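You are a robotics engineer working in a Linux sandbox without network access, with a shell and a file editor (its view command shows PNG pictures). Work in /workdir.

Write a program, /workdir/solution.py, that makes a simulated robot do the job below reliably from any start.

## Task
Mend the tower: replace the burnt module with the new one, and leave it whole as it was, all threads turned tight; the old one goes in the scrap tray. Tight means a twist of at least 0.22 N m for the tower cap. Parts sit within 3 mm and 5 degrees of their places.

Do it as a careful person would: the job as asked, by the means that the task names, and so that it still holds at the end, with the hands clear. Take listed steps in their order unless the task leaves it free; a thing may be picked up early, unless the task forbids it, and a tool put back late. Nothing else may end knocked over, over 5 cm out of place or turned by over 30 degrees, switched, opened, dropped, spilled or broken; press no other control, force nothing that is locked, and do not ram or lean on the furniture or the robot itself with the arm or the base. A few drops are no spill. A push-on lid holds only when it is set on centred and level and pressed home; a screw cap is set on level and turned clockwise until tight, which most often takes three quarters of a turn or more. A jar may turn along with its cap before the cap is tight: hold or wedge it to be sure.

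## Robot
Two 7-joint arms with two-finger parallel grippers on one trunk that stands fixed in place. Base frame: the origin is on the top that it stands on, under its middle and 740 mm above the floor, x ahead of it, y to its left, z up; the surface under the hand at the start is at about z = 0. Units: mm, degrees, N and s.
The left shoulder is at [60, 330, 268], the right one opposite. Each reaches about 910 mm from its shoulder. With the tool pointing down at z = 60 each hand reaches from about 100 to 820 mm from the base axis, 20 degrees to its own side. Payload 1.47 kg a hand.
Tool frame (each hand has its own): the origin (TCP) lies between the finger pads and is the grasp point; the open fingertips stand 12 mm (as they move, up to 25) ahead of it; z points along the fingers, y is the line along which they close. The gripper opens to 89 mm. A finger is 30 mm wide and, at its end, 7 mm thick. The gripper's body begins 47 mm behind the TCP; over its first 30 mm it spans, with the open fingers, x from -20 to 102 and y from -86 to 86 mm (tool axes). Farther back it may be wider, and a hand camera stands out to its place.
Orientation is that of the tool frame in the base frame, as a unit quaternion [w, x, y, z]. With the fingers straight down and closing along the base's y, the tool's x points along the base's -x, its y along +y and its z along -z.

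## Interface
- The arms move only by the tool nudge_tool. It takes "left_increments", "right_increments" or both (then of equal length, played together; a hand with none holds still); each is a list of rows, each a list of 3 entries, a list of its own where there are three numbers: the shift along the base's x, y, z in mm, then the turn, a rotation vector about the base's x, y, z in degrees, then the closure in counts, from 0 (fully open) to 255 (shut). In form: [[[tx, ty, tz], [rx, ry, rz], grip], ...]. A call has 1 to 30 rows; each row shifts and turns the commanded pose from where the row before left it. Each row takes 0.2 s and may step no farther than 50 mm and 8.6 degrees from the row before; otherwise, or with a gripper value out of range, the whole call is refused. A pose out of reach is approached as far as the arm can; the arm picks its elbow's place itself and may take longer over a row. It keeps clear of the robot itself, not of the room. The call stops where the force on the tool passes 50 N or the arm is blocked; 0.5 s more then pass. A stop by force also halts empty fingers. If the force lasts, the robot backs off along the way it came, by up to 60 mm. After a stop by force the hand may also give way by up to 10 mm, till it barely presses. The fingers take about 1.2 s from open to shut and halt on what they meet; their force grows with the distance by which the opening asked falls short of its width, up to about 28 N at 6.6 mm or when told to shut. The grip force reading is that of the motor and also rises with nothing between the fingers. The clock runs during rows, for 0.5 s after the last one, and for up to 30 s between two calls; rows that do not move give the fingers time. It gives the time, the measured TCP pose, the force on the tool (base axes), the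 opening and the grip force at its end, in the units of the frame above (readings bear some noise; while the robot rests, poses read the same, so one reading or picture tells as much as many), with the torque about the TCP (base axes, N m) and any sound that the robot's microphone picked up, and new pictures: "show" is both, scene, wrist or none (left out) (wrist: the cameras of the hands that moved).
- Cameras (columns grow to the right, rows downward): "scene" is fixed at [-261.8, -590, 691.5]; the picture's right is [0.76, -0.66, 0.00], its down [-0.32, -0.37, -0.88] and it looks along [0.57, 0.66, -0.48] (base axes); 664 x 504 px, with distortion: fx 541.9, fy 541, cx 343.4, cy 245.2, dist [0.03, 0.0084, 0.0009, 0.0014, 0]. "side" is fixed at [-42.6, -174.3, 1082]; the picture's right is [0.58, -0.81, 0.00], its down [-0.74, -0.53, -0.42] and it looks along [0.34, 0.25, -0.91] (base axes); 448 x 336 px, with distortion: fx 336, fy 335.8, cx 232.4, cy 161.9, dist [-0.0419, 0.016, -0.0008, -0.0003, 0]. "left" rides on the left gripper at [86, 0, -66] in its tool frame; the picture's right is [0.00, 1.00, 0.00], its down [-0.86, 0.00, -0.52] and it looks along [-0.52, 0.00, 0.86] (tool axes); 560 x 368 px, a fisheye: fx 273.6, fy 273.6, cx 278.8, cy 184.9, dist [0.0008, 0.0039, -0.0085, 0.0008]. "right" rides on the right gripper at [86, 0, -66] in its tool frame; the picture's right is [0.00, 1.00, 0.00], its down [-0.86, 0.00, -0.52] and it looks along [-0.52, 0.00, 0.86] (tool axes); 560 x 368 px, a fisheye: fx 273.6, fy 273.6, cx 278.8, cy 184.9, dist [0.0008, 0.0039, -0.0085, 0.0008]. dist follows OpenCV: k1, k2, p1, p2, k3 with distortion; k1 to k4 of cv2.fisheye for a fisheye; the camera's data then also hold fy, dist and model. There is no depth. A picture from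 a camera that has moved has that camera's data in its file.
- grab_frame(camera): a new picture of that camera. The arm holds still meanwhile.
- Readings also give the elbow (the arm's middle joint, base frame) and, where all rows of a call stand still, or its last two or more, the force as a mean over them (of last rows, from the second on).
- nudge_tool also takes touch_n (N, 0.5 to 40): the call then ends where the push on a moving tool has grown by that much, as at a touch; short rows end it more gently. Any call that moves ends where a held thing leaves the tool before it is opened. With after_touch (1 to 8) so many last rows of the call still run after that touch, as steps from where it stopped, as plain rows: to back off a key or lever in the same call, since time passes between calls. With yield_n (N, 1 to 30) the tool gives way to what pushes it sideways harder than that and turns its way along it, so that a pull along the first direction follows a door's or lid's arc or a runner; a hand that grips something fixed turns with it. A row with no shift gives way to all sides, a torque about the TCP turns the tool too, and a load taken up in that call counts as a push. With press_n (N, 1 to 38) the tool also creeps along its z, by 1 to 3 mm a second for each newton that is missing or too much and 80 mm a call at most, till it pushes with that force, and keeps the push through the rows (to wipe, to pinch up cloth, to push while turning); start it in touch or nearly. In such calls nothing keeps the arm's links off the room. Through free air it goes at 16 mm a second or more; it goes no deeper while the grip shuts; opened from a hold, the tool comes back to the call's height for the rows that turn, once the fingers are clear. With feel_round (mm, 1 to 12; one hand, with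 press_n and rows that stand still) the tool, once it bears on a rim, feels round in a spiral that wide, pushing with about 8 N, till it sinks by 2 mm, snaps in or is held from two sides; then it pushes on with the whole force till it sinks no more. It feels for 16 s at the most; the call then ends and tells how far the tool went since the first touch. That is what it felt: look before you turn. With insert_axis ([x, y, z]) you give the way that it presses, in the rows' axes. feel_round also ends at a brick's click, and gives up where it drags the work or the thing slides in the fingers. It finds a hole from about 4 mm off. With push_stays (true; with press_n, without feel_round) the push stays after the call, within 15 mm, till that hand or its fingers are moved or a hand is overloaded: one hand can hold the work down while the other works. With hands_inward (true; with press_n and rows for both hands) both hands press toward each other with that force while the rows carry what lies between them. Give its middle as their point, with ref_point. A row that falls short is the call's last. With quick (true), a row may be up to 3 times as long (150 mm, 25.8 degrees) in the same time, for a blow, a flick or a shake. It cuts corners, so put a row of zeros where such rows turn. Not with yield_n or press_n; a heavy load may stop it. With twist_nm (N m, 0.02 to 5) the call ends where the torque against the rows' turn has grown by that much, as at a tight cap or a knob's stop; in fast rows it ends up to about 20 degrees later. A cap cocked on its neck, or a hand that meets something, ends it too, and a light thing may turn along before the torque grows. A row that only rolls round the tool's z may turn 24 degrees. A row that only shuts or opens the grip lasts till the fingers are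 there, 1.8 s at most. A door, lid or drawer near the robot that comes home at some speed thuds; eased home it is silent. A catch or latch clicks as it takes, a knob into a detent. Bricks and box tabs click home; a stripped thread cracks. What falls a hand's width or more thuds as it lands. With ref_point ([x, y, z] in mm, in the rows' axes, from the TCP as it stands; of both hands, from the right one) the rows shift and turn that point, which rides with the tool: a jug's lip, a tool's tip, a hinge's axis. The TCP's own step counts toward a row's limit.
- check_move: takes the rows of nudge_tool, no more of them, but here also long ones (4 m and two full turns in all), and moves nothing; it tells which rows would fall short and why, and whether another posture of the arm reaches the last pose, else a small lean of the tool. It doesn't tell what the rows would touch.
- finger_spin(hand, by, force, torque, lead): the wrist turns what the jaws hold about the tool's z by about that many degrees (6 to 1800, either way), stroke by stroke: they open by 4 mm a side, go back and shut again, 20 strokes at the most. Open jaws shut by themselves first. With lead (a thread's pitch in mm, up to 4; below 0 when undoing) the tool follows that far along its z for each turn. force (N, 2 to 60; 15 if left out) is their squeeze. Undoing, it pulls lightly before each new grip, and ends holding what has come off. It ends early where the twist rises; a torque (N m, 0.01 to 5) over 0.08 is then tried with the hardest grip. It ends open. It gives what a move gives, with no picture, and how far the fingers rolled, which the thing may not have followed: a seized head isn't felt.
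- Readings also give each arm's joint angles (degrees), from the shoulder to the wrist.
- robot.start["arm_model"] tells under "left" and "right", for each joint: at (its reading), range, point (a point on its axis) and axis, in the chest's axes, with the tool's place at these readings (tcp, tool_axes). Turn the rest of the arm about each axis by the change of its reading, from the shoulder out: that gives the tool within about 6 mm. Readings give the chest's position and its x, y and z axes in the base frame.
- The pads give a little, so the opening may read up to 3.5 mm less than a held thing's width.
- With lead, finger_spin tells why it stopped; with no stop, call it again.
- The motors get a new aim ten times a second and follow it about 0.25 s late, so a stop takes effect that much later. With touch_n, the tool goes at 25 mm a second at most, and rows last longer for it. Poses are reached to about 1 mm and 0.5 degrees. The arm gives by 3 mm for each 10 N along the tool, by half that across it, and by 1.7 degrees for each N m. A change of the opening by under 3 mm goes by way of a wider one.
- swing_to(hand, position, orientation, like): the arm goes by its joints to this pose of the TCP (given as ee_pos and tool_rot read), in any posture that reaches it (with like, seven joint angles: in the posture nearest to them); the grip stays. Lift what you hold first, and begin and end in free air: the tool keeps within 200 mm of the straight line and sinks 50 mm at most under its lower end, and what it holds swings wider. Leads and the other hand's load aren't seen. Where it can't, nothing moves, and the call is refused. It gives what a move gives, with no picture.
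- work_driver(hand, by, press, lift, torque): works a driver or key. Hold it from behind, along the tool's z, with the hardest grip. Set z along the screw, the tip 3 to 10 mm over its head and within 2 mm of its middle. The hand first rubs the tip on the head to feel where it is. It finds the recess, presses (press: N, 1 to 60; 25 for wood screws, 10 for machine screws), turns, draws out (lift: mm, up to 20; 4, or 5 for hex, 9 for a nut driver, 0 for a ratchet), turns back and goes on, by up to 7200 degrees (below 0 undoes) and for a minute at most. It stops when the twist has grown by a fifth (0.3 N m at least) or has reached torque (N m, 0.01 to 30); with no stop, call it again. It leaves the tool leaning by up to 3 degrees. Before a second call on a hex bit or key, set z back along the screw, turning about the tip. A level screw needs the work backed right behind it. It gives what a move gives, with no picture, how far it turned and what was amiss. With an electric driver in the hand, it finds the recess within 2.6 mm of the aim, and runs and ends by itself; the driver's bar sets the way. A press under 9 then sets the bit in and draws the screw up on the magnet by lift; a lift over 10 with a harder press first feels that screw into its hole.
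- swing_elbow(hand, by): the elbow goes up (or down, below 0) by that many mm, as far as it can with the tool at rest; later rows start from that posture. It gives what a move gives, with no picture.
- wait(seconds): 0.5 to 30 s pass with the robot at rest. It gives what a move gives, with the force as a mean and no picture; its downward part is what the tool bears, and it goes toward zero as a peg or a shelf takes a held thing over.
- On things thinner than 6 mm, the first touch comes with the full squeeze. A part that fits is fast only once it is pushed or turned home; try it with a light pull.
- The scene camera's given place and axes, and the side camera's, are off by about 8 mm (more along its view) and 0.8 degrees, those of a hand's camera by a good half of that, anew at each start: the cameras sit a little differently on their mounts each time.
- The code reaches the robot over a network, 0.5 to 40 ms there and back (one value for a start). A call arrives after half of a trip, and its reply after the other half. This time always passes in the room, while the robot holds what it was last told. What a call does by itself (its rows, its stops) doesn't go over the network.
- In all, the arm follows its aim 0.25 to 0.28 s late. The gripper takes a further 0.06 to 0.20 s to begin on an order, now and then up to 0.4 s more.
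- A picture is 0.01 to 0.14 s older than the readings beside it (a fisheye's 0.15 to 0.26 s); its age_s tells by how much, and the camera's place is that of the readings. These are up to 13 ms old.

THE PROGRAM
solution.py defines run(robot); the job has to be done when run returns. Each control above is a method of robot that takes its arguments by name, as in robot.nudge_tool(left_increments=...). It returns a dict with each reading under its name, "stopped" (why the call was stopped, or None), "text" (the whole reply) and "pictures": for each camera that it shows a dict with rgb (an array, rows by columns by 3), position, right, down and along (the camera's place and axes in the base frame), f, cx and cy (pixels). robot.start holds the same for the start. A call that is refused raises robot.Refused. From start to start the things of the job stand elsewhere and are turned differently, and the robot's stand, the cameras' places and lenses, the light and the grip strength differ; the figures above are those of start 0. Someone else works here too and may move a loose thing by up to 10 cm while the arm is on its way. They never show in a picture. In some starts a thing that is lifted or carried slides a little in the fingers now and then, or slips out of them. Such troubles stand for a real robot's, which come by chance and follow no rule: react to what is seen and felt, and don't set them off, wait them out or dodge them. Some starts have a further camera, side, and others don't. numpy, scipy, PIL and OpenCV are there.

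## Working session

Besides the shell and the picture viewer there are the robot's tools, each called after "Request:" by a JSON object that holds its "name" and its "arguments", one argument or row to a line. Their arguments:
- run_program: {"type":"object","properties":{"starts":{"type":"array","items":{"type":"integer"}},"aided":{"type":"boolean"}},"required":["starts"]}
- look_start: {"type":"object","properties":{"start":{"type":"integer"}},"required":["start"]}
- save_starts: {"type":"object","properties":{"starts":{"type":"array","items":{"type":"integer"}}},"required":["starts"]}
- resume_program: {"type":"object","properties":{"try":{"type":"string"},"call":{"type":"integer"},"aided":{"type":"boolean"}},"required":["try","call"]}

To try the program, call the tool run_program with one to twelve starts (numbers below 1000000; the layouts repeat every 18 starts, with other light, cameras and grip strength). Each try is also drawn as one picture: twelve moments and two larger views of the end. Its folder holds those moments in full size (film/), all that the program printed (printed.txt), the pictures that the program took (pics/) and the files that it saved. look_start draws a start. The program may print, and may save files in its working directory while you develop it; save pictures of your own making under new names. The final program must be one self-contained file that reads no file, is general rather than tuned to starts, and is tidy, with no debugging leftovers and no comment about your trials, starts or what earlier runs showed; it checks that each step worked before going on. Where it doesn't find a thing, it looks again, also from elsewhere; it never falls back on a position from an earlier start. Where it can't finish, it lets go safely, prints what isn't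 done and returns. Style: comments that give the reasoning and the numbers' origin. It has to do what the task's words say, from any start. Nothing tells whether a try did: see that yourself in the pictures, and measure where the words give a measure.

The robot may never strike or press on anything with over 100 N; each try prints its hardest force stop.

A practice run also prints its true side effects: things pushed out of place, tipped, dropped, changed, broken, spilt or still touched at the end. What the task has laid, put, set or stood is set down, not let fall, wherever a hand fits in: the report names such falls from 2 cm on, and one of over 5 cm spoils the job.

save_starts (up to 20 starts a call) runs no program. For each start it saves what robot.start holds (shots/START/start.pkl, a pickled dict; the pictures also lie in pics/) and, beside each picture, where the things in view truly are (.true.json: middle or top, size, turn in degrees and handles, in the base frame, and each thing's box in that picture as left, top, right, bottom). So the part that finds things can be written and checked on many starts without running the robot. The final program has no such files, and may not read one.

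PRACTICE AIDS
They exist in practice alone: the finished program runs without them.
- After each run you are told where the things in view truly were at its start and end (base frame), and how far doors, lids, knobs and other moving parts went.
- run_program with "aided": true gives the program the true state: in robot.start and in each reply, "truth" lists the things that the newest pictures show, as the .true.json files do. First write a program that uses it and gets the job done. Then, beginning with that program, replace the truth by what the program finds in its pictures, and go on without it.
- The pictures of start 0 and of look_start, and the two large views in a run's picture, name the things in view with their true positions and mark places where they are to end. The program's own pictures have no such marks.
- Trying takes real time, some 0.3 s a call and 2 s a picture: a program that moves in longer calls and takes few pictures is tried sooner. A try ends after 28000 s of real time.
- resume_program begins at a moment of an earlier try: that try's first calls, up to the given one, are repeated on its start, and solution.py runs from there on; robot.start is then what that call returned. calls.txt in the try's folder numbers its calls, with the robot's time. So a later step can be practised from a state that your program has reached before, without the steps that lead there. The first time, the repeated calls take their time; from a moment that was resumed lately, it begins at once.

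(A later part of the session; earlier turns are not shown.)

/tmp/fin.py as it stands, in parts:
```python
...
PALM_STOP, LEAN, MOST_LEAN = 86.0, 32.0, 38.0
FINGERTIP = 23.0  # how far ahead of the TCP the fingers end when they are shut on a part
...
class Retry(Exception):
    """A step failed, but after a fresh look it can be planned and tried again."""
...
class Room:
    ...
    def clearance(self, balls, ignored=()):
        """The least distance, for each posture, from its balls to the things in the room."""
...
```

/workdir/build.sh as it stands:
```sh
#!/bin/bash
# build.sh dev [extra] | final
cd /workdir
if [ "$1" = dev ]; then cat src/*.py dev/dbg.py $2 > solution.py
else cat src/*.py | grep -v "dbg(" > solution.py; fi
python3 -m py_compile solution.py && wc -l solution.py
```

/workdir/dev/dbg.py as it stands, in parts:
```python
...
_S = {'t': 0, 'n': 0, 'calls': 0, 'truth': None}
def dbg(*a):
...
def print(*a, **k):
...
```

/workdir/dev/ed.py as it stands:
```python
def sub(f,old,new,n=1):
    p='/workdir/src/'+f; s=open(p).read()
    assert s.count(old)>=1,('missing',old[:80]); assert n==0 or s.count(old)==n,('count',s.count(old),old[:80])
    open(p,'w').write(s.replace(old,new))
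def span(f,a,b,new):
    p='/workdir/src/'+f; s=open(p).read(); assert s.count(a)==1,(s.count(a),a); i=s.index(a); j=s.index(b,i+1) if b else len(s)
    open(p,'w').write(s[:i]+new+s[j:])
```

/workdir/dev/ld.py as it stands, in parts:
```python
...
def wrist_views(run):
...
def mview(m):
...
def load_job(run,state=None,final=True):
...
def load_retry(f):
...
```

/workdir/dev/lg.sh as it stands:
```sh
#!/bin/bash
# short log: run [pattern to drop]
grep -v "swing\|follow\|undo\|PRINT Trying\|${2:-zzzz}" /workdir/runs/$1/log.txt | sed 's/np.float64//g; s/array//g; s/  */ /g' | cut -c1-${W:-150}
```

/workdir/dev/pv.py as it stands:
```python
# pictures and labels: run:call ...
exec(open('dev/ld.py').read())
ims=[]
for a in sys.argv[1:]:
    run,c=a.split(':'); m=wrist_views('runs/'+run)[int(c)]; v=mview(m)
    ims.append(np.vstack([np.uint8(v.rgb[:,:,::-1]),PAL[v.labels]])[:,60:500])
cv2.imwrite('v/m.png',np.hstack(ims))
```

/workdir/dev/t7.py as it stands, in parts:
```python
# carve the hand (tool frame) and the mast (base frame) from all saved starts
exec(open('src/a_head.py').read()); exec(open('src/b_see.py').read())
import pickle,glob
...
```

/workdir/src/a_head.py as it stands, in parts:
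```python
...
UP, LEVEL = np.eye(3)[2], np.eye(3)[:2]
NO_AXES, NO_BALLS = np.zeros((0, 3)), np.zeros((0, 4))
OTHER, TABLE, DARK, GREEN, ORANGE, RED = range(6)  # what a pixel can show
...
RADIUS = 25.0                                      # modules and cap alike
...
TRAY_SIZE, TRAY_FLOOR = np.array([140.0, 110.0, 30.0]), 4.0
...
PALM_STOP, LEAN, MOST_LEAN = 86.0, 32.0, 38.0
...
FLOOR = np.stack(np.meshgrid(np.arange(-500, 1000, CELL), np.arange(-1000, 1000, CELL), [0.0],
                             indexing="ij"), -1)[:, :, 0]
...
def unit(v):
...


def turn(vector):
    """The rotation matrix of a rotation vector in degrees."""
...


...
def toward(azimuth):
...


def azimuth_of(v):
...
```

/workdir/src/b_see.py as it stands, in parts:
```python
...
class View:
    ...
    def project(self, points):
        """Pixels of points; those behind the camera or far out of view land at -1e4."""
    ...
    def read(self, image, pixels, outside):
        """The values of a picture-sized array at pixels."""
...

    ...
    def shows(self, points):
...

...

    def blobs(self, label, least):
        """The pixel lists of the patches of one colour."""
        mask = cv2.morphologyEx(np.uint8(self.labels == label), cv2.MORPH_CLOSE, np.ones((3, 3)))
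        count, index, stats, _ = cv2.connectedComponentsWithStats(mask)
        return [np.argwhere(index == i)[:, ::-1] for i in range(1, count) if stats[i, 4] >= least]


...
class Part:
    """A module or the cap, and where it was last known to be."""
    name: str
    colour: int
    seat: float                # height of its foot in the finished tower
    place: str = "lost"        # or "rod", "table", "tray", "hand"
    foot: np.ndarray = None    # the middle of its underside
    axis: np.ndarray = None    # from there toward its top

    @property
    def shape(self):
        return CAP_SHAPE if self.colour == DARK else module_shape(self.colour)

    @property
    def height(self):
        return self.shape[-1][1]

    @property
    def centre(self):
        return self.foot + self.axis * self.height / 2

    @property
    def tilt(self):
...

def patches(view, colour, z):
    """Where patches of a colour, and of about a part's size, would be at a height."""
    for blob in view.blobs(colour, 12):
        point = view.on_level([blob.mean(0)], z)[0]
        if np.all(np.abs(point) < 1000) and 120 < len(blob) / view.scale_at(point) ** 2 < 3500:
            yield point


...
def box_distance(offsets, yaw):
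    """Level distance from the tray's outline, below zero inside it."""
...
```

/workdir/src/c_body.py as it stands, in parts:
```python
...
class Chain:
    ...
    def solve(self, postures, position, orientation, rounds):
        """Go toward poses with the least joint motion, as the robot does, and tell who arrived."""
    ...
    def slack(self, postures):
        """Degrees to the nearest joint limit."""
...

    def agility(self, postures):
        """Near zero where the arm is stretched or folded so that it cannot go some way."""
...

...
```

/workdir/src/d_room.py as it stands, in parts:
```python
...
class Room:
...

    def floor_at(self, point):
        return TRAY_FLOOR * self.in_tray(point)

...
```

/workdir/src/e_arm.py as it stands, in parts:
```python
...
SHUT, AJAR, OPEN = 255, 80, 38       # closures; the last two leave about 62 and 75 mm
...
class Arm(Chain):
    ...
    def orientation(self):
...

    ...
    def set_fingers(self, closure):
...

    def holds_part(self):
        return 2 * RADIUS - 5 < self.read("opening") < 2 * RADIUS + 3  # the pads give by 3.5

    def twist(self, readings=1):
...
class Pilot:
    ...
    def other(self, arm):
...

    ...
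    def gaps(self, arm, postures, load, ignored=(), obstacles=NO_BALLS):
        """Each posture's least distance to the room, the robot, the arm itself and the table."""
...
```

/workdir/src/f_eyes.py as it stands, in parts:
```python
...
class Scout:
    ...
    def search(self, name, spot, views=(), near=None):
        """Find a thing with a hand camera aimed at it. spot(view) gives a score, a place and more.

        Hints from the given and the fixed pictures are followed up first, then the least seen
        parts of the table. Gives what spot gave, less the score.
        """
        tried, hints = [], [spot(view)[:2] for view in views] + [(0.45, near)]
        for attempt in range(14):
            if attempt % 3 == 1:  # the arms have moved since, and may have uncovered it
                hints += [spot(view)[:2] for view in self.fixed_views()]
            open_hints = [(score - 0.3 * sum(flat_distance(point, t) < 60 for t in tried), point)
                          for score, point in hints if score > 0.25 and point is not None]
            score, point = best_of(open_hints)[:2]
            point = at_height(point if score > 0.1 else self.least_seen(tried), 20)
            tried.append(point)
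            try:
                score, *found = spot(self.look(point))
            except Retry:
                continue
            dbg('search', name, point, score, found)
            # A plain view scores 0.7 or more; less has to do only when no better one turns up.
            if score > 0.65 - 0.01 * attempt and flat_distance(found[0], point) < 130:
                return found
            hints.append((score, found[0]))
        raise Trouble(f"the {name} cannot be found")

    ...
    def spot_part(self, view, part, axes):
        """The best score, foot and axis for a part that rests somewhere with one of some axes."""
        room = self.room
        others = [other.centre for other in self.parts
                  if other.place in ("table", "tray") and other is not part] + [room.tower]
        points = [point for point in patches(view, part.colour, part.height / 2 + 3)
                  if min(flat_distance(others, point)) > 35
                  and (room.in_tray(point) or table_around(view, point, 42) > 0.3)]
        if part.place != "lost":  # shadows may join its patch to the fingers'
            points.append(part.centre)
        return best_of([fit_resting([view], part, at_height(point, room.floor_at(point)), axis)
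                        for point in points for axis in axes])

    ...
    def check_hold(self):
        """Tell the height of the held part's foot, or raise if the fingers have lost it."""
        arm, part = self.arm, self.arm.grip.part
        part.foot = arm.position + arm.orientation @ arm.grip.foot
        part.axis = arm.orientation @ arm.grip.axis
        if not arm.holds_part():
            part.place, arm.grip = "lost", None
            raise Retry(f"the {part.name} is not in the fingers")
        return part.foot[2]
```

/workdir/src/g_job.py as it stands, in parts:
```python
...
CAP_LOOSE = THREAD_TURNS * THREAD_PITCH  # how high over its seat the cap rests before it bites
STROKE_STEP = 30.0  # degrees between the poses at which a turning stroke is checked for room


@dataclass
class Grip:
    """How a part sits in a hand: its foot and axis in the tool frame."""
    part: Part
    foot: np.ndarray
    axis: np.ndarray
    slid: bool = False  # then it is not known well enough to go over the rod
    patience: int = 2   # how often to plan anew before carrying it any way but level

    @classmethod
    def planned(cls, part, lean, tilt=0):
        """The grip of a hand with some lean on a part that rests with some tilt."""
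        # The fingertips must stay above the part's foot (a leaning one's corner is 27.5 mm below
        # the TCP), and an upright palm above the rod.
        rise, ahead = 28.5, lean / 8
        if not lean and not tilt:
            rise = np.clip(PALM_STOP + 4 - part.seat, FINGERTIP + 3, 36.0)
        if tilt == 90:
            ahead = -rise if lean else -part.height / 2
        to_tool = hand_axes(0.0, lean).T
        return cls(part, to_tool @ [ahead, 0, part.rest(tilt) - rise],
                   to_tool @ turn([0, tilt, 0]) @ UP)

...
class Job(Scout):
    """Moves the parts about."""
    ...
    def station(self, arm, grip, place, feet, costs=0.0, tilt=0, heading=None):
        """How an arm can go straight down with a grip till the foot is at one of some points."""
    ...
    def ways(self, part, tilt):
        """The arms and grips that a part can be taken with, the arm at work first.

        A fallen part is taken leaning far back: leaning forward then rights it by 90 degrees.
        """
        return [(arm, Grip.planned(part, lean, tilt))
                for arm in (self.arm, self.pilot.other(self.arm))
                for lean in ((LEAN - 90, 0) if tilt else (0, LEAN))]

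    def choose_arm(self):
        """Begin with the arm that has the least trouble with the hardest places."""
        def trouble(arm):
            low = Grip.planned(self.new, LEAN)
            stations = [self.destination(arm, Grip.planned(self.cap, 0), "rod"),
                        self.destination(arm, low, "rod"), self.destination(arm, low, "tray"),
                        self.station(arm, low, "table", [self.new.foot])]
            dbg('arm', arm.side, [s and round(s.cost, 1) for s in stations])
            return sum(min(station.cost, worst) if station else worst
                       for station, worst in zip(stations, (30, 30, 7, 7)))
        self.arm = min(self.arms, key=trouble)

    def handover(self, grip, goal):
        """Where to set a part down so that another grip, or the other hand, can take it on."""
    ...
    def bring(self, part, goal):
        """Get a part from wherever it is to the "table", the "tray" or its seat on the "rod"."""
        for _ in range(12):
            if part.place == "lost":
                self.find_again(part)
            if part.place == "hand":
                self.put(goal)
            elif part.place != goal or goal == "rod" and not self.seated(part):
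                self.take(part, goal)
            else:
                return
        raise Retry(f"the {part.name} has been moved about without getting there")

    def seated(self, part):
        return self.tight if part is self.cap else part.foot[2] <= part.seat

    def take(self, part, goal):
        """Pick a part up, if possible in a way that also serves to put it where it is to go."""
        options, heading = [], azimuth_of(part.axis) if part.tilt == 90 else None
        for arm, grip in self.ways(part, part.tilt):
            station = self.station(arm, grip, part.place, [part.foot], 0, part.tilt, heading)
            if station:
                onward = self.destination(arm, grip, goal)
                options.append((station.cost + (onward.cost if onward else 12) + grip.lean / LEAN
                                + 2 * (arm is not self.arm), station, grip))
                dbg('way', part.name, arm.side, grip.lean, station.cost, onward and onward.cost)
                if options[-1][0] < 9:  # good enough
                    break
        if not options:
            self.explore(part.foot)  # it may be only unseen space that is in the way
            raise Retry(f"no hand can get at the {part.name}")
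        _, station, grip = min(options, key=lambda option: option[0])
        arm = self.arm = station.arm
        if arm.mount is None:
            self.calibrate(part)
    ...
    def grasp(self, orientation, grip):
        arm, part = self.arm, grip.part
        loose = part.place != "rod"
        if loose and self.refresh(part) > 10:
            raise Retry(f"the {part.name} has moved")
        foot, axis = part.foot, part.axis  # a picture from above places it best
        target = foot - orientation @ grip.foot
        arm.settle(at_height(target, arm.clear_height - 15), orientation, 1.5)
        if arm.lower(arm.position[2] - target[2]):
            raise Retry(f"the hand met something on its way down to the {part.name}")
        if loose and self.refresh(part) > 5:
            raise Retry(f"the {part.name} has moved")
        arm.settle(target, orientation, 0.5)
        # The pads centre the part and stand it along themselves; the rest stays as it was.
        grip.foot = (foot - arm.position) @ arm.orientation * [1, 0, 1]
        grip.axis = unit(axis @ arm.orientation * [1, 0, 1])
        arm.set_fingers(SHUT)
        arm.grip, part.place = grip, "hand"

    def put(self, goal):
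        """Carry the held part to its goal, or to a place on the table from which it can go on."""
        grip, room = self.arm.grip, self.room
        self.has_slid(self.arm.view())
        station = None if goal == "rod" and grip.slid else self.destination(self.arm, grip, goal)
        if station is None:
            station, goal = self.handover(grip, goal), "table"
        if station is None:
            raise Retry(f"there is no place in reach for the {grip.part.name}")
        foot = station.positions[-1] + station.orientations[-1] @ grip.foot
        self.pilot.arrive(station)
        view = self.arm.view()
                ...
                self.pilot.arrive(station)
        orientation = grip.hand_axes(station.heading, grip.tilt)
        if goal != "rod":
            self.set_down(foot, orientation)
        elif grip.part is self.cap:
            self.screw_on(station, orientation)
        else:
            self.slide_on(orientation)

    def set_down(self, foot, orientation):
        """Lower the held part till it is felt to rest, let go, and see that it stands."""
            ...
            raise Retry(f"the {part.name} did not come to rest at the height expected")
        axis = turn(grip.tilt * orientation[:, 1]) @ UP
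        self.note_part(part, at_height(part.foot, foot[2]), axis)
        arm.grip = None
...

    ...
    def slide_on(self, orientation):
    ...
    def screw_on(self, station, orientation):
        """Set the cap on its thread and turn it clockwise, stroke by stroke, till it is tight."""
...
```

View /workdir/v/m.png

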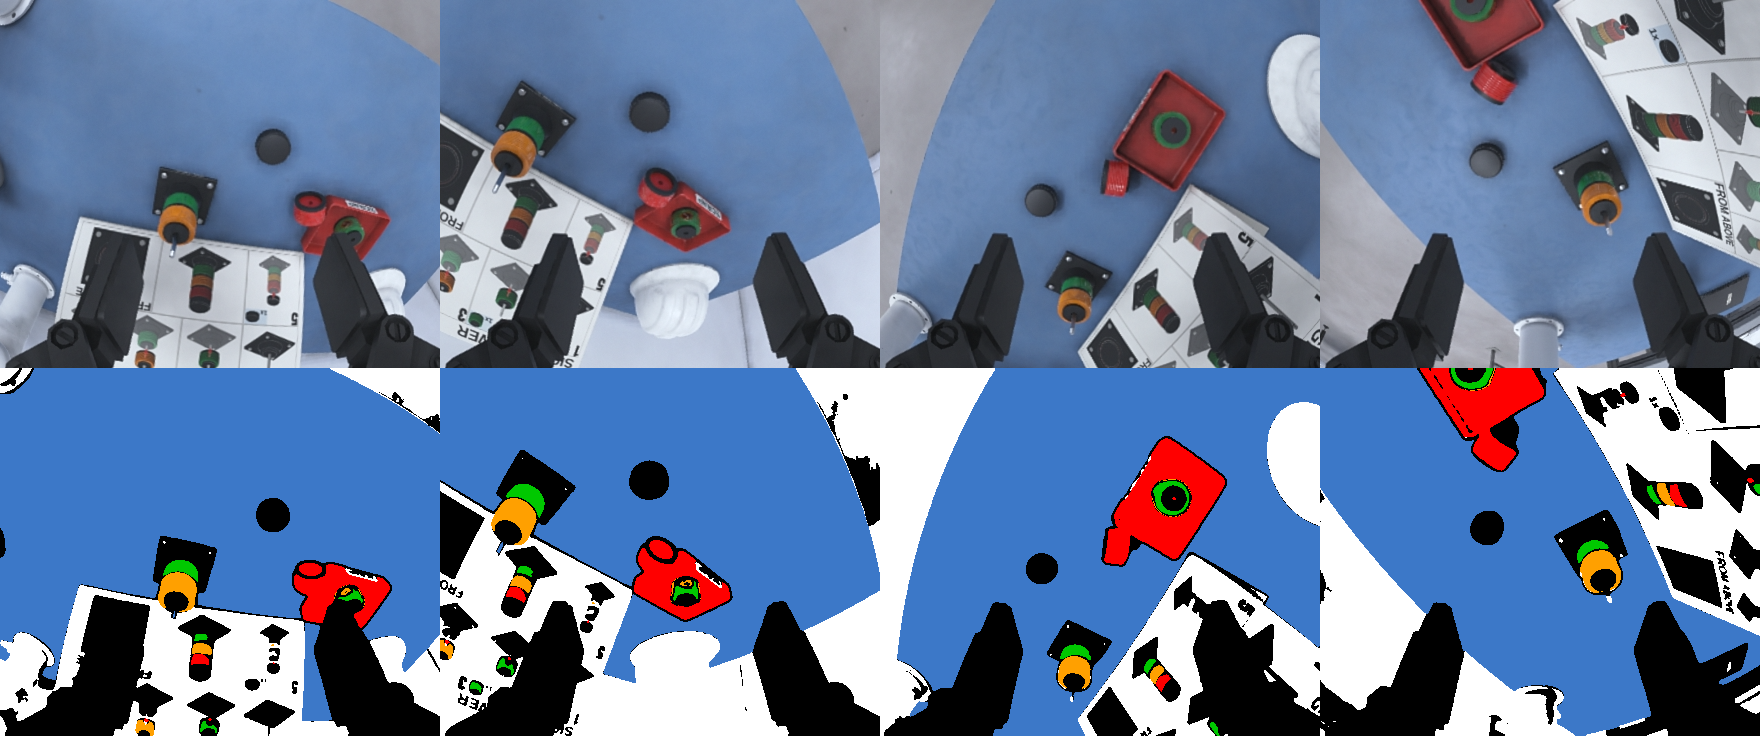

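```bash
cd /workdir && cat > /tmp/e6.py <<'EOF'
exec(open('/workdir/dev/ed.py').read())
sub('b_see.py','''    def blobs(self, label, least):
        """The pixel lists of the patches of one colour."""
        mask = cv2.morphologyEx(np.uint8(self.labels == label), cv2.MORPH_CLOSE, np.ones((3, 3)))
''','''    def blobs(self, label, least, known):
        """The pixel lists of the patches of one colour, less the hull of a known thing's points."""
        mask = cv2.morphologyEx(np.uint8(self.labels == label), cv2.MORPH_CLOSE, np.ones((3, 3)))
        covered = np.int32(self.project(known)[self.shows(known)])
        if len(covered):
            cv2.fillConvexPoly(mask, cv2.convexHull(covered), 0)
''')
sub('b_see.py','''def patches(view, colour, z):''','''def patches(view, colour, z, known=NO_POINTS):''')
sub('b_see.py','view.blobs(colour, 12)','view.blobs(colour, 12, known)')
sub('a_head.py','NO_AXES, NO_BALLS = np.zeros((0, 3)), np.zeros((0, 4))','NO_AXES, NO_POINTS, NO_BALLS = np.zeros((0, 3)), np.zeros((0, 3)), np.zeros((0, 4))')
sub('f_eyes.py','''        points = [point for point in patches(view, part.colour, part.height / 2 + 3)
''','''        alike = room.tray_points() if part.colour == RED else NO_POINTS
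        points = [point for point in patches(view, part.colour, part.height / 2 + 3, alike)
''')
sub('d_room.py','''    def floor_at(self, point):''','''    def tray_points(self):
        cells = FLOOR[box_distance(FLOOR - self.tray, self.tray_yaw) < 8]
        return np.vstack([cells, cells + TRAY_SIZE[2] * UP])

    def floor_at(self, point):''')
sub('f_eyes.py','''            if score > 0.65 - 0.01 * attempt and''','''            if score > max(0.65 - 0.03 * attempt, 0.5) and''')
sub('e_arm.py','''    def holds_part(self):
        return 2 * RADIUS - 5 < self.read("opening") < 2 * RADIUS + 3  # the pads give by 3.5
''','''    def holds(self, width):
        return width - 5 < self.read("opening") < width + 3  # the pads give by 3.5
''')
sub('f_eyes.py','if not arm.holds_part():','if not arm.holds(arm.grip.width):')
sub('g_job.py','if not arm.holds_part():','if not arm.holds(2 * RADIUS):')
sub('g_job.py','''    slid: bool = False  # then''','''    width: float = 2 * RADIUS
    slid: bool = False  # then''')
sub('g_job.py','''    @property
    def balls(self):
        half = self.part.height / 2
        return np.array([[*(self.foot + half * self.axis), np.hypot(RADIUS, half)]])

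''','''    def close_on(self, foot, axis):
        """The pads centre the part and stand it along themselves; the rest stays as it was."""
        self.foot, self.axis = foot * [1, 0, 1], unit(axis * [1, 0, 1])

    @property
    def balls(self):
        half = self.part.height / 2
        return np.array([[*(self.foot + half * self.axis), np.hypot(RADIUS, half)]])


class EndGrip(Grip):
    """A grip on the flat ends, for a part that has rolled against something.

    There is no room for a finger on that side, so the part is first laid somewhere else.
    """
    lean = tilt = 90

    def __init__(self, part, yaw, slant):
        self.offset = hand_axes(yaw, slant)
        foot = np.array([-part.height / 2, 0, RADIUS - GRIP_HEIGHT])
        super().__init__(part, foot @ self.offset, self.offset[0], part.height)

    def hand_axes(self, heading, tilt):
        return turn(np.multiply.outer(heading, UP)) @ self.offset

    def close_on(self, foot, axis):
        self.foot[::2] = foot[::2]

''')
sub('g_job.py','''        # The fingertips must stay above the part's foot (a leaning one's corner is 27.5 mm below
        # the TCP), and an upright palm above the rod.
        rise, ahead = 28.5, lean / 8
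        if not lean and not tilt:
''','''        rise, ahead = GRIP_HEIGHT, lean / 8
        if not lean and not tilt:  # the palm has to stay above the rod
''')
sub('g_job.py','''STROKE_STEP = 30.0  # degrees between the poses at which a turning stroke is checked for room
''','''STROKE_STEP = 30.0   # degrees between the poses at which a turning stroke is checked for room
GRIP_HEIGHT = 28.5   # of the TCP over the table; a leaning fingertip's corner is 27.5 mm lower
''')
sub('g_job.py','''        return [(arm, Grip.planned(part, lean, tilt))
                for arm in (self.arm, self.pilot.other(self.arm))
                for lean in ((LEAN - 90, 0) if tilt else (0, LEAN))]
''','''        arms, leans = (self.arm, self.pilot.other(self.arm)), (LEAN - 90, 0) if tilt else (0, LEAN)
        return ([(arm, Grip.planned(part, lean, tilt)) for arm in arms for lean in leans]
                + [(arm, EndGrip(part, yaw, slant)) for arm in arms if tilt == 90
                   for yaw in (90, -90) for slant in (0, LEAN, -LEAN)])
''')
sub('g_job.py','''                options.append((station.cost + (onward.cost if onward else 12) + grip.lean / LEAN
                                + 2 * (arm is not self.arm), station, grip))
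''','''                # Leaning costs a little, changing arms more, leaving the part fallen a lot.
                fuss = grip.lean / LEAN + 2 * (arm is not self.arm) + grip.tilt / 10
                options.append((station.cost + fuss + (onward.cost if onward else 12), station, grip))
''')
sub('g_job.py','''                options.append((station.cost + fuss + (onward.cost if onward else 12), station, grip))
''','''                cost = station.cost + fuss + (onward.cost if onward else 12)
                options.append((cost, station, grip))
''')
sub('g_job.py','if options[-1][0] < 9:  # good enough','if cost < 9:  # good enough')
sub('g_job.py','''        # The pads centre the part and stand it along themselves; the rest stays as it was.
        grip.foot = (foot - arm.position) @ arm.orientation * [1, 0, 1]
        grip.axis = unit(axis @ arm.orientation * [1, 0, 1])
''','''        grip.close_on((foot - arm.position) @ arm.orientation, axis @ arm.orientation)
''')
sub('g_job.py','''        orientation = grip.hand_axes(station.heading, grip.tilt)
        if goal != "rod":
            self.set_down(foot, orientation)
        elif grip.part is self.cap:
            self.screw_on(station, orientation)
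        else:
            self.slide_on(orientation)
''','''        if goal != "rod":
            self.set_down(foot, station.orientations[0])
        elif grip.part is self.cap:
            self.screw_on(station, grip.hand_axes(station.heading, 0))
        else:
            self.slide_on(station.orientations[0])
''')
sub('g_job.py','''        axis = turn(grip.tilt * orientation[:, 1]) @ UP
''','''        axis = toward(azimuth_of(part.axis)) if grip.tilt == 90 else np.sign(part.axis[2]) * UP
''')
EOF
python3 /tmp/e6.py; grep -n '.\{101,\}' src/*.py | grep -v "dbg("; cat > /tmp/t.py <<'EOF'
exec(open('dev/ld.py').read())
for f in ('026_start0/retry_253','026_start10/retry_356','026_start2/retry_413'):
    j=load_retry('runs/'+f+'.pkl'); p=[p for p in j.parts if p.place=='table' and p.tilt==90][0]; print(f,p.name,p.centre,p.axis,j.room.tray,j.room.tray_yaw); t=time.time()
    for arm,g in j.ways(p,90):
        s=j.station(arm,g,'table',[p.foot],0,90,azimuth_of(p.axis))
        if s:
            j.arm=arm; h=j.handover(g,'rod'); print(' ',arm.side,type(g).__name__,round(s.cost,1),s.positions[-1],s.orientations[0][:,2], h and (round(h.cost,1),h.positions[-1]))
    print(time.time()-t)
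j=load_job('runs/026_start12'); W=wrist_views('runs/026_start12'); j.red.place='lost'; axes=[UP, -UP, *toward(np.arange(0, 360, 45.0))]
for c,m in W.items():
    if c>415: print(c,j.spot_part(mview(m),j.red,axes))
EOF
python3 /tmp/t.py | sed 's/np.float64//g; s/array//g; s/  */ /g'
```

```text
026_start0/retry_253 orange module [171.02 288.89 25. ] [-0.91 0.41 0. ] [205. 385. 0.] 90.0
1.1981899738311768
026_start10/retry_356 red module [191.75 180.46 25. ] [-0.56 -0.83 0. ] [200. 540. 0.] 90.0
1.2455847263336182
026_start2/retry_413 red module [397.68 114.96 25. ] [ 0.98 -0.19 0. ] [690. 55. 0.] 0.0
 right EndGrip 6.5 [397.68 114.96 28.5 ] [-0.1 -0.52 -0.85] ((7.8), ([231.78, 153.21, 28.5 ]))
 right EndGrip 6.2 [397.68 114.96 28.5 ] [-0.1 -0.52 -0.85] ((7.9), ([231.78, 153.21, 28.5 ]))
 left EndGrip 5.7 [397.68 114.96 28.5 ] [-0.1 -0.52 -0.85] ((6.0), ([233.98, 109.25, 28.5 ]))
 left EndGrip 5.6 [397.68 114.96 28.5 ] [-0.1 -0.52 -0.85] ((6.3), ([233.98, 109.25, 28.5 ]))
3.321192502975464
419 ((0.6269907795473596), ([586.95, 100.83, 25. ]), ([ 0.37, -0.93, 0. ]))
424 ((0.6300553426990209), ([587.75, 100.38, 25. ]), ([ 0.36, -0.93, 0. ]))
427 ((0.7092050209205021), ([588.44, 100.02, 25. ]), ([ 0.38, -0.92, 0. ]))
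430 ((0.7736358725013506), ([588.91, 100.54, 25. ]), ([ 0.36, -0.93, 0. ]))
437 (0.0, None, None)
443 (0.0, None, None)
450 (0.0, None, None)
454 ((0.6600985221674877), ([589.55, 98.33, 25. ]), ([ 0.36, -0.93, 0. ]))
459 ((0.6458433445458914), ([585.29, 108.94, 25. ]), ([ 0.36, -0.93, 0. ]))
465 ((0.5682627621685793), ([591.22, 102.62, 25. ]), ([ 0.42, -0.91, 0. ]))
473 (0.0, None, None)
481 (0.0, None, None)
491 (0.0, None, None)
```

```bash
cd /workdir && cat > /tmp/e7.py <<'EOF'
exec(open('/workdir/dev/ed.py').read())
sub('g_job.py','''GRIP_HEIGHT = 28.5   # of the TCP over the table; a leaning fingertip's corner is 27.5 mm lower
''','''LOW_GRIP = 28.5      # the TCP over the table; a leaning fingertip's corner is 27.5 mm lower
HIGH_GRIP = 36.0     # the fingertips clear the tower's plate, and the knuckles the tray's rim
''')
sub('g_job.py','''        rise, ahead = GRIP_HEIGHT, lean / 8
        if not lean and not tilt:  # the palm has to stay above the rod
            rise = np.clip(PALM_STOP + 4 - part.seat, FINGERTIP + 3, 36.0)
''','''        rise, ahead = LOW_GRIP if lean or tilt == 180 else HIGH_GRIP, lean / 8
        if not lean and not tilt:  # the palm has to stay above the rod
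            rise = np.clip(PALM_STOP + 4 - part.seat, FINGERTIP + 3, HIGH_GRIP)
''')
sub('g_job.py','RADIUS - GRIP_HEIGHT','RADIUS - HIGH_GRIP')
EOF
python3 /tmp/e7.py; sed -i '/^j=load_job/,$d' /tmp/t.py; cat >> /tmp/t.py <<'EOF'
rng=np.random.default_rng(1)
j=load_retry('runs/026_start0/retry_253.pkl'); p=j.orange
for kind in ('tray','plate'):
  for k in range(10):
    off=rng.uniform(-45,45); side=rng.choice([180,270] if kind=='tray' else [0,90,270]); n=toward(float(side)); tng=toward(side+90.)
    p.axis=toward(side+90+off+rng.choice([0,180])); reach=25*np.cos(np.radians(off))+16*abs(np.sin(np.radians(off)))
    c=(j.room.tray+n*((55 if side==180 else 70)+reach)+tng*rng.uniform(-50,50)) if kind=='tray' else (j.room.tower+n*(45+reach-8)+tng*rng.uniform(-40,40))
    p.foot=c+25*UP-18.5*p.axis
    ok=[(type(g).__name__[0],int(g.lean)) for arm,g in j.ways(p,90) if arm is j.arms[0] and j.station(arm,g,'table',[p.foot],0,90,azimuth_of(p.axis))]
    print(kind,side,round(off),ok)
EOF
python3 /tmp/t.py | sed 's/np.float64//g; s/array//g; s/  */ /g'
```

```text
026_start0/retry_253 orange module [171.02 288.89 25. ] [-0.91 0.41 0. ] [205. 385. 0.] 90.0
1.2613918781280518
026_start10/retry_356 red module [191.75 180.46 25. ] [-0.56 -0.83 0. ] [200. 540. 0.] 90.0
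 right Grip 6.2 [191.75 180.46 36. ] [-0. -0. -1.] ((5.9), ([290.75, 83.98, 36. ]))
1.6268079280853271
026_start2/retry_413 red module [397.68 114.96 25. ] [ 0.98 -0.19 0. ] [690. 55. 0.] 0.0
 right EndGrip 4.7 [397.68 114.96 36. ] [-0.1 -0.52 -0.85] ((7.7), ([231.78, 153.21, 36. ]))
 right EndGrip 4.2 [397.68 114.96 36. ] [-0. -0. -1.] ((6.2), ([233.98, 109.25, 36. ]))
 right EndGrip 4.4 [397.68 114.96 36. ] [-0.1 -0.52 -0.85] ((7.5), ([231.78, 153.21, 36. ]))
 left EndGrip 3.9 [397.68 114.96 36. ] [-0.1 -0.52 -0.85] ((5.9), ([233.98, 109.25, 36. ]))
 left EndGrip 4.3 [397.68 114.96 36. ] [-0. -0. -1.] ((7.0), ([233.98, 109.25, 36. ]))
 left EndGrip 3.9 [397.68 114.96 36. ] [-0.1 -0.52 -0.85] ((6.1), ([233.98, 109.25, 36. ]))
3.9625887870788574
tray 270 1 []
tray 180 40 []
tray 180 29 []
tray 270 -43 []
tray 180 -15 []
tray 270 -4 []
tray 270 -27 []
tray 180 -20 []
tray 180 42 []
tray 270 -20 []
plate 0 1 []
plate 90 25 []
plate 270 -41 [('E', 90), ('E', 90)]
plate 90 -39 []
plate 270 8 [('E', 90), ('E', 90), ('E', 90)]
plate 270 1 [('E', 90), ('E', 90), ('E', 90)]
plate 90 -32 []
plate 270 26 [('E', 90), ('E', 90)]
plate 90 -28 []
plate 270 33 [('E', 90), ('E', 90), ('E', 90), ('E', 90)]
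```

```bash
cd /workdir && cat > /tmp/t2.py <<'EOF'
exec(open('dev/ld.py').read())
j=load_retry('runs/026_start0/retry_253.pkl'); p=j.orange; arm=j.arms[0]
print([(q.name,q.place,q.centre) for q in j.parts])
for a,g in j.ways(p,90):
    if a is not arm: continue
    R=g.hand_axes(azimuth_of(p.axis),90); P=p.foot-R@g.foot
    hb=np.c_[P+arm.hand_balls[:,:3]@R.T,arm.hand_balls[:,3]]
    cl=j.room.clearance(hb[:,None],(p,)); k=cl.argmin()
    fld=ndimage.map_coordinates(j.room.field,((hb[:,:3]-FLOOR[0,0])/10).T,order=1)-hb[:,3]
    out=[]
    for b in j.arms:
        q,ok=b.solve(np.random.default_rng(0).uniform([-170,-80,-170,40,-60,40,-170],[170,80,170,140,60,130,170],(500,7)),P,R,30); ok&=b.slack(q)>8
        out.append((int(ok.sum()), ok.any() and round(float(b.agility(q[ok]).max()),2), ok.any() and round(float(j.pilot.gaps(b,q[ok],NO_BALLS,(p,)).max()))))
    print(type(g).__name__,R[:,2],'hand',round(cl[k],1),arm.hand_balls[k],'field',round(fld.min(),1),out)
EOF
python3 /tmp/t2.py | sed 's/np.float64//g; s/array//g; s/  */ /g; s/np.False_/-/g'
```

```text
[('burnt module', 'tray', ([205.66, 383.96, 22.5 ])), ('new module', 'rod', ([209.87, 100.02, 40.5 ])), ('orange module', 'table', ([171.02, 288.89, 25. ])), ('red module', 'table', ([343.13, 238.64, 18.5 ])), ('cap', 'table', ([349.99, 0.68, 10.5 ]))]
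Grip [ 0.77 -0.35 -0.53] hand 1.7 [ 7. -41. 12. 8.] field 145.8 [(0, -, -), (0, -, -)]
Grip [-0. 0. -1.] hand 0.4 [ 7. -41. 12. 8.] field 138.4 [(0, -, -), (335, 0.35, 0)]
EndGrip [-0. -0. -1.] hand 5.8 [ 7. -41. 12. 8.] field 140.3 [(0, -, -), (352, 0.35, -10)]
EndGrip [-0.22 -0.48 -0.85] hand -8.1 [ 95. 0. -84. 24.] field 121.6 [(0, -, -), (0, -, -)]
EndGrip [ 0.22 0.48 -0.85] hand 3.3 [ 7. -41. 12. 8.] field 180.8 [(0, -, -), (73, 0.41, -9)]
EndGrip [ 0. 0. -1.] hand 5.8 [-7. 41. 12. 8.] field 172.6 [(0, -, -), (235, 0.35, -10)]
EndGrip [ 0.22 0.48 -0.85] hand 3.3 [-7. 41. 12. 8.] field 185.3 [(0, -, -), (102, 0.41, -9)]
EndGrip [-0.22 -0.48 -0.85] hand 6.4 [-7. 41. -1.33 8. ] field 139.3 [(0, -, -), (0, -, -)]
```

```bash
cd /workdir && cat > /tmp/e8.py <<'EOF'
exec(open('/workdir/dev/ed.py').read())
sub('g_job.py','rise, ahead = LOW_GRIP if lean or tilt == 180 else HIGH_GRIP, lean / 8','rise, ahead = LOW_GRIP, -LOW_GRIP if tilt == 90 else lean / 8')
sub('g_job.py','''        if tilt == 90:
            ahead = -rise if lean else -part.height / 2
''','')
span('g_job.py','class EndGrip(Grip):','    def hand_axes(self, heading, tilt):\n        return turn(','''class ShiftGrip(Grip):
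    """A grip that only serves to lay a part, which has rolled against something, elsewhere.

    With a yaw of 90 degrees either way, the fingers take it by its flat ends.
    """
    lean = tilt = 90

    def __init__(self, part, yaw, slant):
        self.offset = hand_axes(yaw, slant)
        foot = np.array([-part.height / 2, 0, RADIUS - HIGH_GRIP]) @ self.offset
        super().__init__(part, foot, self.offset[0], part.height if yaw % 180 else 2 * RADIUS)

''')
span('g_job.py','        arms, leans = (self.arm, self.pilot.other(self.arm))','    def choose_arm','''        arms = self.arm, self.pilot.other(self.arm)
        leans = {0: [0, LEAN], 90: [LEAN - 90], 180: [LEAN - 90, 0]}[tilt]
        return ([(arm, Grip.planned(part, lean, tilt)) for arm in arms for lean in leans]
                + [(arm, ShiftGrip(part, yaw, slant)) for arm in arms if tilt == 90
                   for yaw in range(0, 360, 90) for slant in (0, LEAN, -LEAN)])

''')
EOF
python3 /tmp/e8.py; sed -i 's/if arm is j.arms\[0\] and /if /; s/print(kind,side,round(off),ok)/print(kind,side,round(off),len(ok),end="; ")/; s#026_start0/retry_253.pkl.); p=j.orange#026_start2/retry_413.pkl'"'"'); p=j.red#; s/55 if side==180 else 70/70 if side==180 else 55/; s/\[180,270\] if/[180,90] if/; s/\[0,90,270\]/[0,90,180,270]/' /tmp/t.py; python3 /tmp/t.py | sed 's/np.float64//g; s/array//g; s/  */ /g'; ls runs/026_start{2,10,12}/state_[89]*
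```

```text
026_start0/retry_253 orange module [171.02 288.89 25. ] [-0.91 0.41 0. ] [205. 385. 0.] 90.0
2.14654803276062
026_start10/retry_356 red module [191.75 180.46 25. ] [-0.56 -0.83 0. ] [200. 540. 0.] 90.0
 left ShiftGrip 5.1 [191.75 180.46 36. ] [ 0.3 0.44 -0.85] ((5.9), ([290.75, 83.98, 36. ]))
 left ShiftGrip 4.9 [191.75 180.46 36. ] [ 0.3 0.44 -0.85] ((5.9), ([290.75, 83.98, 36. ]))
 right ShiftGrip 6.2 [191.75 180.46 36. ] [-0. -0. -1.] ((5.9), ([290.75, 83.98, 36. ]))
 right ShiftGrip 5.8 [191.75 180.46 36. ] [ 0.3 0.44 -0.85] ((6.1), ([118.5, 100. , 36. ]))
 right ShiftGrip 5.2 [191.75 180.46 36. ] [ 0. 0. -1.] ((6.1), ([290.75, 83.98, 36. ]))
 right ShiftGrip 5.8 [191.75 180.46 36. ] [ 0.3 0.44 -0.85] ((6.3), ([118.22, 96.79, 36. ]))
4.66351318359375
026_start2/retry_413 red module [397.68 114.96 25. ] [ 0.98 -0.19 0. ] [690. 55. 0.] 0.0
 right ShiftGrip 4.7 [397.68 114.96 36. ] [-0.1 -0.52 -0.85] ((7.7), ([231.78, 153.21, 36. ]))
 right ShiftGrip 4.2 [397.68 114.96 36. ] [-0. -0. -1.] ((6.2), ([233.98, 109.25, 36. ]))
 right ShiftGrip 4.4 [397.68 114.96 36. ] [-0.1 -0.52 -0.85] ((7.5), ([231.78, 153.21, 36. ]))
 left ShiftGrip 3.9 [397.68 114.96 36. ] [-0.1 -0.52 -0.85] ((5.9), ([233.98, 109.25, 36. ]))
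 left ShiftGrip 4.3 [397.68 114.96 36. ] [-0. -0. -1.] ((7.0), ([233.98, 109.25, 36. ]))
 left ShiftGrip 3.9 [397.68 114.96 36. ] [-0.1 -0.52 -0.85] ((6.1), ([233.98, 109.25, 36. ]))
4.689131259918213
tray 90 1 4; tray 180 40 0; tray 180 29 0; tray 90 -43 0; tray 180 -15 0; tray 90 -4 3; tray 90 -27 0; tray 180 -20 0; tray 180 42 0; tray 90 -20 0; plate 90 1 4; plate 90 25 6; plate 180 -41 4; plate 90 -39 6; plate 270 8 2; plate 180 1 6; plate 180 -32 4; plate 270 26 0; plate 90 -28 6; plate 270 33 4; runs/026_start10/state_8_287.pkl
runs/026_start12/state_8_394.pkl
runs/026_start2/state_8_327.pkl
```

```bash
cd /workdir && cat > /tmp/e9.py <<'EOF'
exec(open('/workdir/dev/ed.py').read())
sub('g_job.py','''    With a yaw of 90 degrees either way, the fingers take it by its flat ends.
''','''    With a yaw of 90 degrees either way, the fingers take it by its flat ends. These hold
    even near the top, so the fingertips can stay above the tray's rim.
''')
sub('g_job.py','''        foot = np.array([-part.height / 2, 0, RADIUS - HIGH_GRIP]) @ self.offset
        super().__init__(part, foot, self.offset[0], part.height if yaw % 180 else 2 * RADIUS)
''','''        width, rise = 2 * RADIUS, HIGH_GRIP
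        if yaw % 180:
            width, rise = part.height, TRAY_SIZE[2] + FINGERTIP + 2.5
        foot = np.array([-part.height / 2, 0, RADIUS - rise])
        super().__init__(part, foot @ self.offset, self.offset[0], width)
''')
EOF
python3 /tmp/e9.py; python3 /tmp/t.py | sed 's/np.float64//g; s/array//g; s/  */ /g' | grep -v "191.75\|397.68"; cat > dev/x_res.py <<'EOF'

RESUME='/workdir/runs/026_start2/state_8_327.pkl'
_bring = Job.bring
def _b(j, part, goal):
    if 'once' not in _S:
        _S['once'] = 1; part.foot = np.array([400., 115, 0]); part.place = 'lost'
    return _bring(j, part, goal)
Job.bring = _b
Job.inspect = lambda s: None
EOF
./build.sh dev dev/x_res.py
```

```text
026_start0/retry_253 orange module [171.02 288.89 25. ] [-0.91 0.41 0. ] [205. 385. 0.] 90.0
2.0401806831359863
4.223071336746216
4.253380537033081
tray 90 1 6; tray 180 40 4; tray 180 29 10; tray 90 -43 2; tray 180 -15 8; tray 90 -4 6; tray 90 -27 8; tray 180 -20 8; tray 180 42 4; tray 90 -20 8; plate 90 1 6; plate 90 25 6; plate 180 -41 4; plate 90 -39 6; plate 270 8 2; plate 180 1 8; plate 180 -32 4; plate 270 26 0; plate 90 -28 6; plate 270 33 4; 
1990 solution.py
```

Request:
{"name": "resume_program", "arguments": {
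  "try": "026_start2",
  "call": 405,
  "aided": true
}}

```text
start 2: the program ran to its end; ended at 861 s after 155 calls; force stops 0; side effects: none; picture: runs/027_start2/film.png
truly, at the start (base frame, mm): new module middle [293.0, -9.0, 19.0], turned 12.0 degrees; orange module middle [400.0, 40.0, 72.0], turned 180.0 degrees; red module middle [400.0, 40.0, 104.0], turned -180.0 degrees; tower cap middle [400.0, 40.0, 128.0], turned -180.0 degrees; burnt module middle [400.0, 40.0, 41.0], turned 180.0 degrees; scrap top [690.0, 50.0, 4.0], turned 180.0 degrees; tower leaflet middle [478.0, -272.0, 133.0], turned -161.0 degrees
truly, at the end (base frame, mm): new module middle [401.0, 40.0, 41.0], turned -96.0 degrees; orange module middle [400.0, 40.0, 72.0], turned -126.0 degrees; red module middle [400.0, 39.0, 104.0], turned -122.0 degrees; tower cap middle [400.0, 40.0, 128.0], turned 77.0 degrees; burnt module middle [691.0, 54.0, 23.0], turned -100.0 degrees; scrap top [690.0, 50.0, 4.0], turned 180.0 degrees; tower leaflet middle [478.0, -272.0, 133.0], turned -161.0 degrees; scrap tray middle [690.0, 50.0, 15.0], turned 180.0 degrees
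Trying again: the cap has moved.
The tower is mended.
sim 861 s, 482 calls, real 227 s, cpu 17 s
```

```bash
cd /workdir && dev/lg.sh 027_start2 "level route\|do up\|==\|way red\|TRUTH-seen" | cut -c1-125 | head -24
```

```text
[331 629s] search red module [400. 115. 20.] 0.77 [([379.11, 120.6 , 25. ]), ([ 0.98, -0.18, 0. ])]
[338 639s] found again red module 0.92 [([379.35, 118.86, 25. ]), ([ 0.98, -0.19, 0. ])]
[342 647s] refresh red module 0.93 [379.55 118.55 25. ] [ 0.98 -0.2 0. ] [379.35 118.86 25. ]
[346 652s] refresh red module 0.92 [380.04 119.08 25. ] [ 0.98 -0.17 0. ] [379.55 118.55 25. ]
[351 658s] grip red module drop 0.8 tip 0.0 share 0.49 open 36.6 still 0.49 slid 0 
[359 670s] grip red module drop 0 tip 0.0 share 0.51 open 36.6 still 0.51 slid 0 
[361 676s] set down red module 0.06 [-0.7 0.2 0.6]
[366 682s] refresh red module 0.93 [352.62 199.87 25. ] [-0.34 -0.94 0. ] [348.97 201.1 25. ]
[374 695s] refresh red module 0.92 [352.46 199.49 25. ] [-0.33 -0.94 0. ] [352.62 199.87 25. ]
[378 700s] refresh red module 0.93 [353.02 200.16 25. ] [-0.34 -0.94 0. ] [352.46 199.49 25. ]
[385 708s] grip red module drop 0 tip 0.81 share 0.61 open 49.6 still 0.61 slid 0 
[395 727s] grip red module drop 0.04 tip 1.05 share 0.6 open 49.6 still 0.6 slid 0.06 
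[401 735s] 135.03 over rod [ 0.29 -0.29 135.03]
[402 739s] 106.53 on rod [ -0.61 0.71 106.53] [-0.6 -0.6 -0.9]
[403 741s] 86.44 slide [ 0.07 -0.74 86.44] [0.2 0.1 0.4] stopped in row 10 (left hand): the force on the tool changed by as m
[406 744s] on rod? red module 1.73 -0.36
[407 746s] way cap left 0.0 1.99 2.75
[413 752s] refresh cap 0.92 [522.33 148.36 0. ] [0. 0. 1.] [500.65 151.84 0. ]
[413 752s] RETRY the cap has moved
[413 752s] way cap left 0.0 1.68 2.81
[417 756s] refresh cap 0.94 [522.01 148.75 0. ] [0. 0. 1.] [522.33 148.36 0. ]
[421 761s] refresh cap 0.83 [522.37 148.57 0. ] [0. 0. 1.] [522.01 148.75 0. ]
[425 766s] grip cap drop 0.57 tip 3.78 share 0.51 open 48.9 still 0.51 slid 0.31 
[437 783s] grip cap drop 0.57 tip 4.22 share 0.49 open 48.9 still 0.49 slid 0 
```

```bash
cd /workdir && cat > /tmp/e10.py <<'EOF'
exec(open('/workdir/dev/ed.py').read())
sub('b_see.py','''    axis: np.ndarray = None    # from there toward its top
''','''    axis: np.ndarray = None    # from there toward its top
    fell: bool = False         # whether it got there by slipping out of the fingers
''')
sub('f_eyes.py','''            part.place, arm.grip = "lost", None
''','''            part.place, part.fell, arm.grip = "lost", True, None
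''')
sub('g_job.py','''            elif part.place != goal or goal == "rod" and not self.seated(part):
                self.take(part, goal)
            else:
                return
''','''            elif self.arrived(part, goal):
                return
            else:
                part.fell = False
                self.take(part, goal)
''')
sub('g_job.py','''    def seated(self, part):
        return self.tight if part is self.cap else part.foot[2] <= part.seat
''','''    def arrived(self, part, goal):
        """What merely fell into its last place is taken up once more and set down properly."""
        if part.place != goal or part.fell and goal != "table":
            return False
        return goal != "rod" or (self.tight if part is self.cap else part.foot[2] <= part.seat)
''')
EOF
python3 /tmp/e10.py; cat > dev/x_res.py <<'EOF'

RESUME='/workdir/runs/020_start200/state_5_135.pkl'
def _drop(j):
    dbg('FORCED DROP', j.arm.position); j.arm.set_fingers(95); j.arm.set_fingers(SHUT); raise Retry('dropped')
_sd = Job.set_down
def _s(j, foot, o):
    if 'a' not in _S: _S['a'] = 1; _drop(j)
    _sd(j, foot, o)
Job.set_down = _s
_fr = Job.find_rod
def _f(j, o, d):
    _fr(j, o, d)
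    if 'b' not in _S: _S['b'] = 1; _drop(j)
Job.find_rod = _f
EOF
./build.sh dev dev/x_res.py
```

```text
2000 solution.py
```

Request:
{"name": "resume_program", "arguments": {
  "try": "020_start200",
  "call": 135,
  "aided": true
}}

```text
start 200: the program ran to its end; ended at 674 s after 292 calls; force stops 0; side effects: none; picture: runs/028_start200/film.png
truly, at the start (base frame, mm): new module middle [293.0, -9.0, 19.0], turned 12.0 degrees; orange module middle [400.0, 40.0, 72.0], turned 180.0 degrees; red module middle [400.0, 40.0, 104.0], turned -180.0 degrees; tower cap middle [400.0, 40.0, 128.0], turned -180.0 degrees; burnt module middle [400.0, 40.0, 41.0], turned 180.0 degrees; scrap top [690.0, 50.0, 4.0], turned 180.0 degrees; tower leaflet middle [478.0, -272.0, 133.0], turned -161.0 degrees
truly, at the end (base frame, mm): new module middle [400.0, 40.0, 41.0], turned 2.0 degrees; orange module middle [400.0, 40.0, 72.0], turned 170.0 degrees; red module middle [400.0, 40.0, 104.0], turned -180.0 degrees; tower cap middle [400.0, 40.0, 128.0], turned 124.0 degrees; burnt module middle [676.0, 46.0, 23.0], turned -101.0 degrees; scrap top [690.0, 50.0, 4.0], turned -180.0 degrees; scrap tray middle [690.0, 50.0, 15.0], turned -180.0 degrees
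Trying again: dropped.
Trying again: the burnt module is not where it was.
Trying again: the new module is not in the fingers.
Trying again: dropped.
Trying again: the robot refused the way.
The tower is mended.
sim 674 s, 426 calls, real 386 s, cpu 29 s
```

```bash
cd /workdir && dev/lg.sh 028_start200 "level route\|do up\|==\| way " | cut -c1-135 | head -42
```

```text
[144 243s] grip burnt module drop 0 tip 2.22 share 0.39 open 49.3 still 0.39 slid 0.14 
[152 255s] TRUTH-model [ 0.05 -1.21 -0.47] tilt 1 0.48
[152 255s] grip burnt module drop 0 tip 1.96 share 0.54 open 48.8 still 0.54 slid 0.1 
[152 255s] tray 0.9 [690. 45. 0.] [685. 50. 0.]
[152 255s] FORCED DROP [684. 54.3 98.4]
[154 259s] RETRY dropped
[154 259s] RETRY the burnt module is not in the fingers
[159 268s] search burnt module [684.46 49.9 20. ] 0.72 [([676.46, 44.86, 4. ]), ([0., 0., 1.])]
[159 268s] TRUTH-seen burnt module [-0.46 1.14 0.5 ] tilt 0 0
[166 280s] found again burnt module 0.76 [([675.88, 45.65, 4. ]), ([0., 0., 1.])]
[166 280s] TRUTH-seen burnt module [0.12 0.35 0.5 ] tilt 0 0
[170 284s] refresh burnt module 0.0 [675.96 48.18 4. ] [0. 0. 1.] [675.88 45.65 4. ]
[170 284s] RETRY the burnt module is not where it was
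[175 292s] search burnt module [675.88 45.65 20. ] 0.74 [([676.46, 44.97, 4. ]), ([0., 0., 1.])]
[175 292s] TRUTH-seen burnt module [-0.46 1.03 0.5 ] tilt 0 0
[182 303s] found again burnt module 0.7 [([676.14, 45.73, 4. ]), ([0., 0., 1.])]
[182 303s] TRUTH-seen burnt module [-0.14 0.27 0.5 ] tilt 0 0
[187 309s] refresh new module 0.96 [292.75 -9.01 0. ] [0. 0. 1.] [296.87 -6.35 0. ]
[187 309s] TRUTH-seen new module [0.25 0.01 0.5 ] tilt 0 0
[191 314s] refresh new module 0.79 [292.65 -8.71 0. ] [0. 0. 1.] [292.75 -9.01 0. ]
[191 314s] TRUTH-seen new module [ 0.35 -0.29 0.5 ] tilt 0 0
[193 319s] STOP nudge_tool stopped in row 7 (left hand): the held thing left the tool; the commanded pose is now the measured one
[193 319s] RETRY the new module is not in the fingers
[200 328s] search new module [292.94 -9.77 20. ] 0.88 [([275. , -18.6, 0. ]), ([0., 0., 1.])]
[200 328s] TRUTH-seen new module [0. 0.6 0.5] tilt 0 0
[207 345s] found again new module 0.93 [([274.87, -18.24, 0. ]), ([0., 0., 1.])]
[207 345s] TRUTH-seen new module [0.13 0.24 0.5 ] tilt 0 0
[212 353s] refresh new module 0.92 [274.71 -18.1 0. ] [0. 0. 1.] [274.87 -18.24 0. ]
[212 353s] TRUTH-seen new module [0.29 0.1 0.5 ] tilt 0 0
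[216 358s] refresh new module 0.83 [274.52 -18.46 0. ] [0. 0. 1.] [274.71 -18.1 0. ]
[216 358s] TRUTH-seen new module [0.48 0.46 0.5 ] tilt 0 0
[221 364s] grip new module drop 1.46 tip 1.94 share 0.58 open 49.8 still 0.58 slid 0.06 
[228 374s] grip new module drop 0 tip 2.25 share 0.55 open 49.8 still 0.55 slid 0.07 
[234 382s] 135.19 over rod [ -0.34 -0.5 135.19]
[235 386s] 106.39 on rod [ 0.84 -0.5 106.39] [ 0.3 -0.3 -0.9]
[235 386s] FORCED DROP [404.8 40.6 134.7]
[237 390s] RETRY dropped
[237 390s] RETRY the new module is not in the fingers
[243 396s] on rod? new module 1.85 -0.34
[251 412s] grip new module drop 0 tip 2.2 share 0.5 open 49.6 still 0.5 slid 0.05 
[258 421s] grip new module drop 0 tip 2.11 share 0.49 open 49.6 still 0.49 slid 0.06 
[262 426s] 134.7 over rod [ -0.09 0.3 134.7 ]
```

```bash
cd /workdir && python3 dev/pv.py 028_start200:170 028_start200:166; grep -h "refresh burnt" runs/02[046]*/log.txt | awk '{print $6}' | sort -n | tr '\n' ' '
```

```text
0.3 0.43 0.43 0.46 0.46 0.47 0.48 0.48 0.48 0.49 0.5 0.5 0.51 0.51 0.52 0.53 0.53 0.54 0.55 0.56 0.56 0.57 0.58 0.58 0.58 0.59 0.6 0.6 0.61 0.61 0.61 0.62 0.63 0.63 0.63 0.66 0.66 0.66 0.67 0.68 0.68 0.68 0.69 0.69 0.7 0.7 0.71 0.72 0.73 0.74 0.74 0.77 0.85 0.87 0.92 
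```

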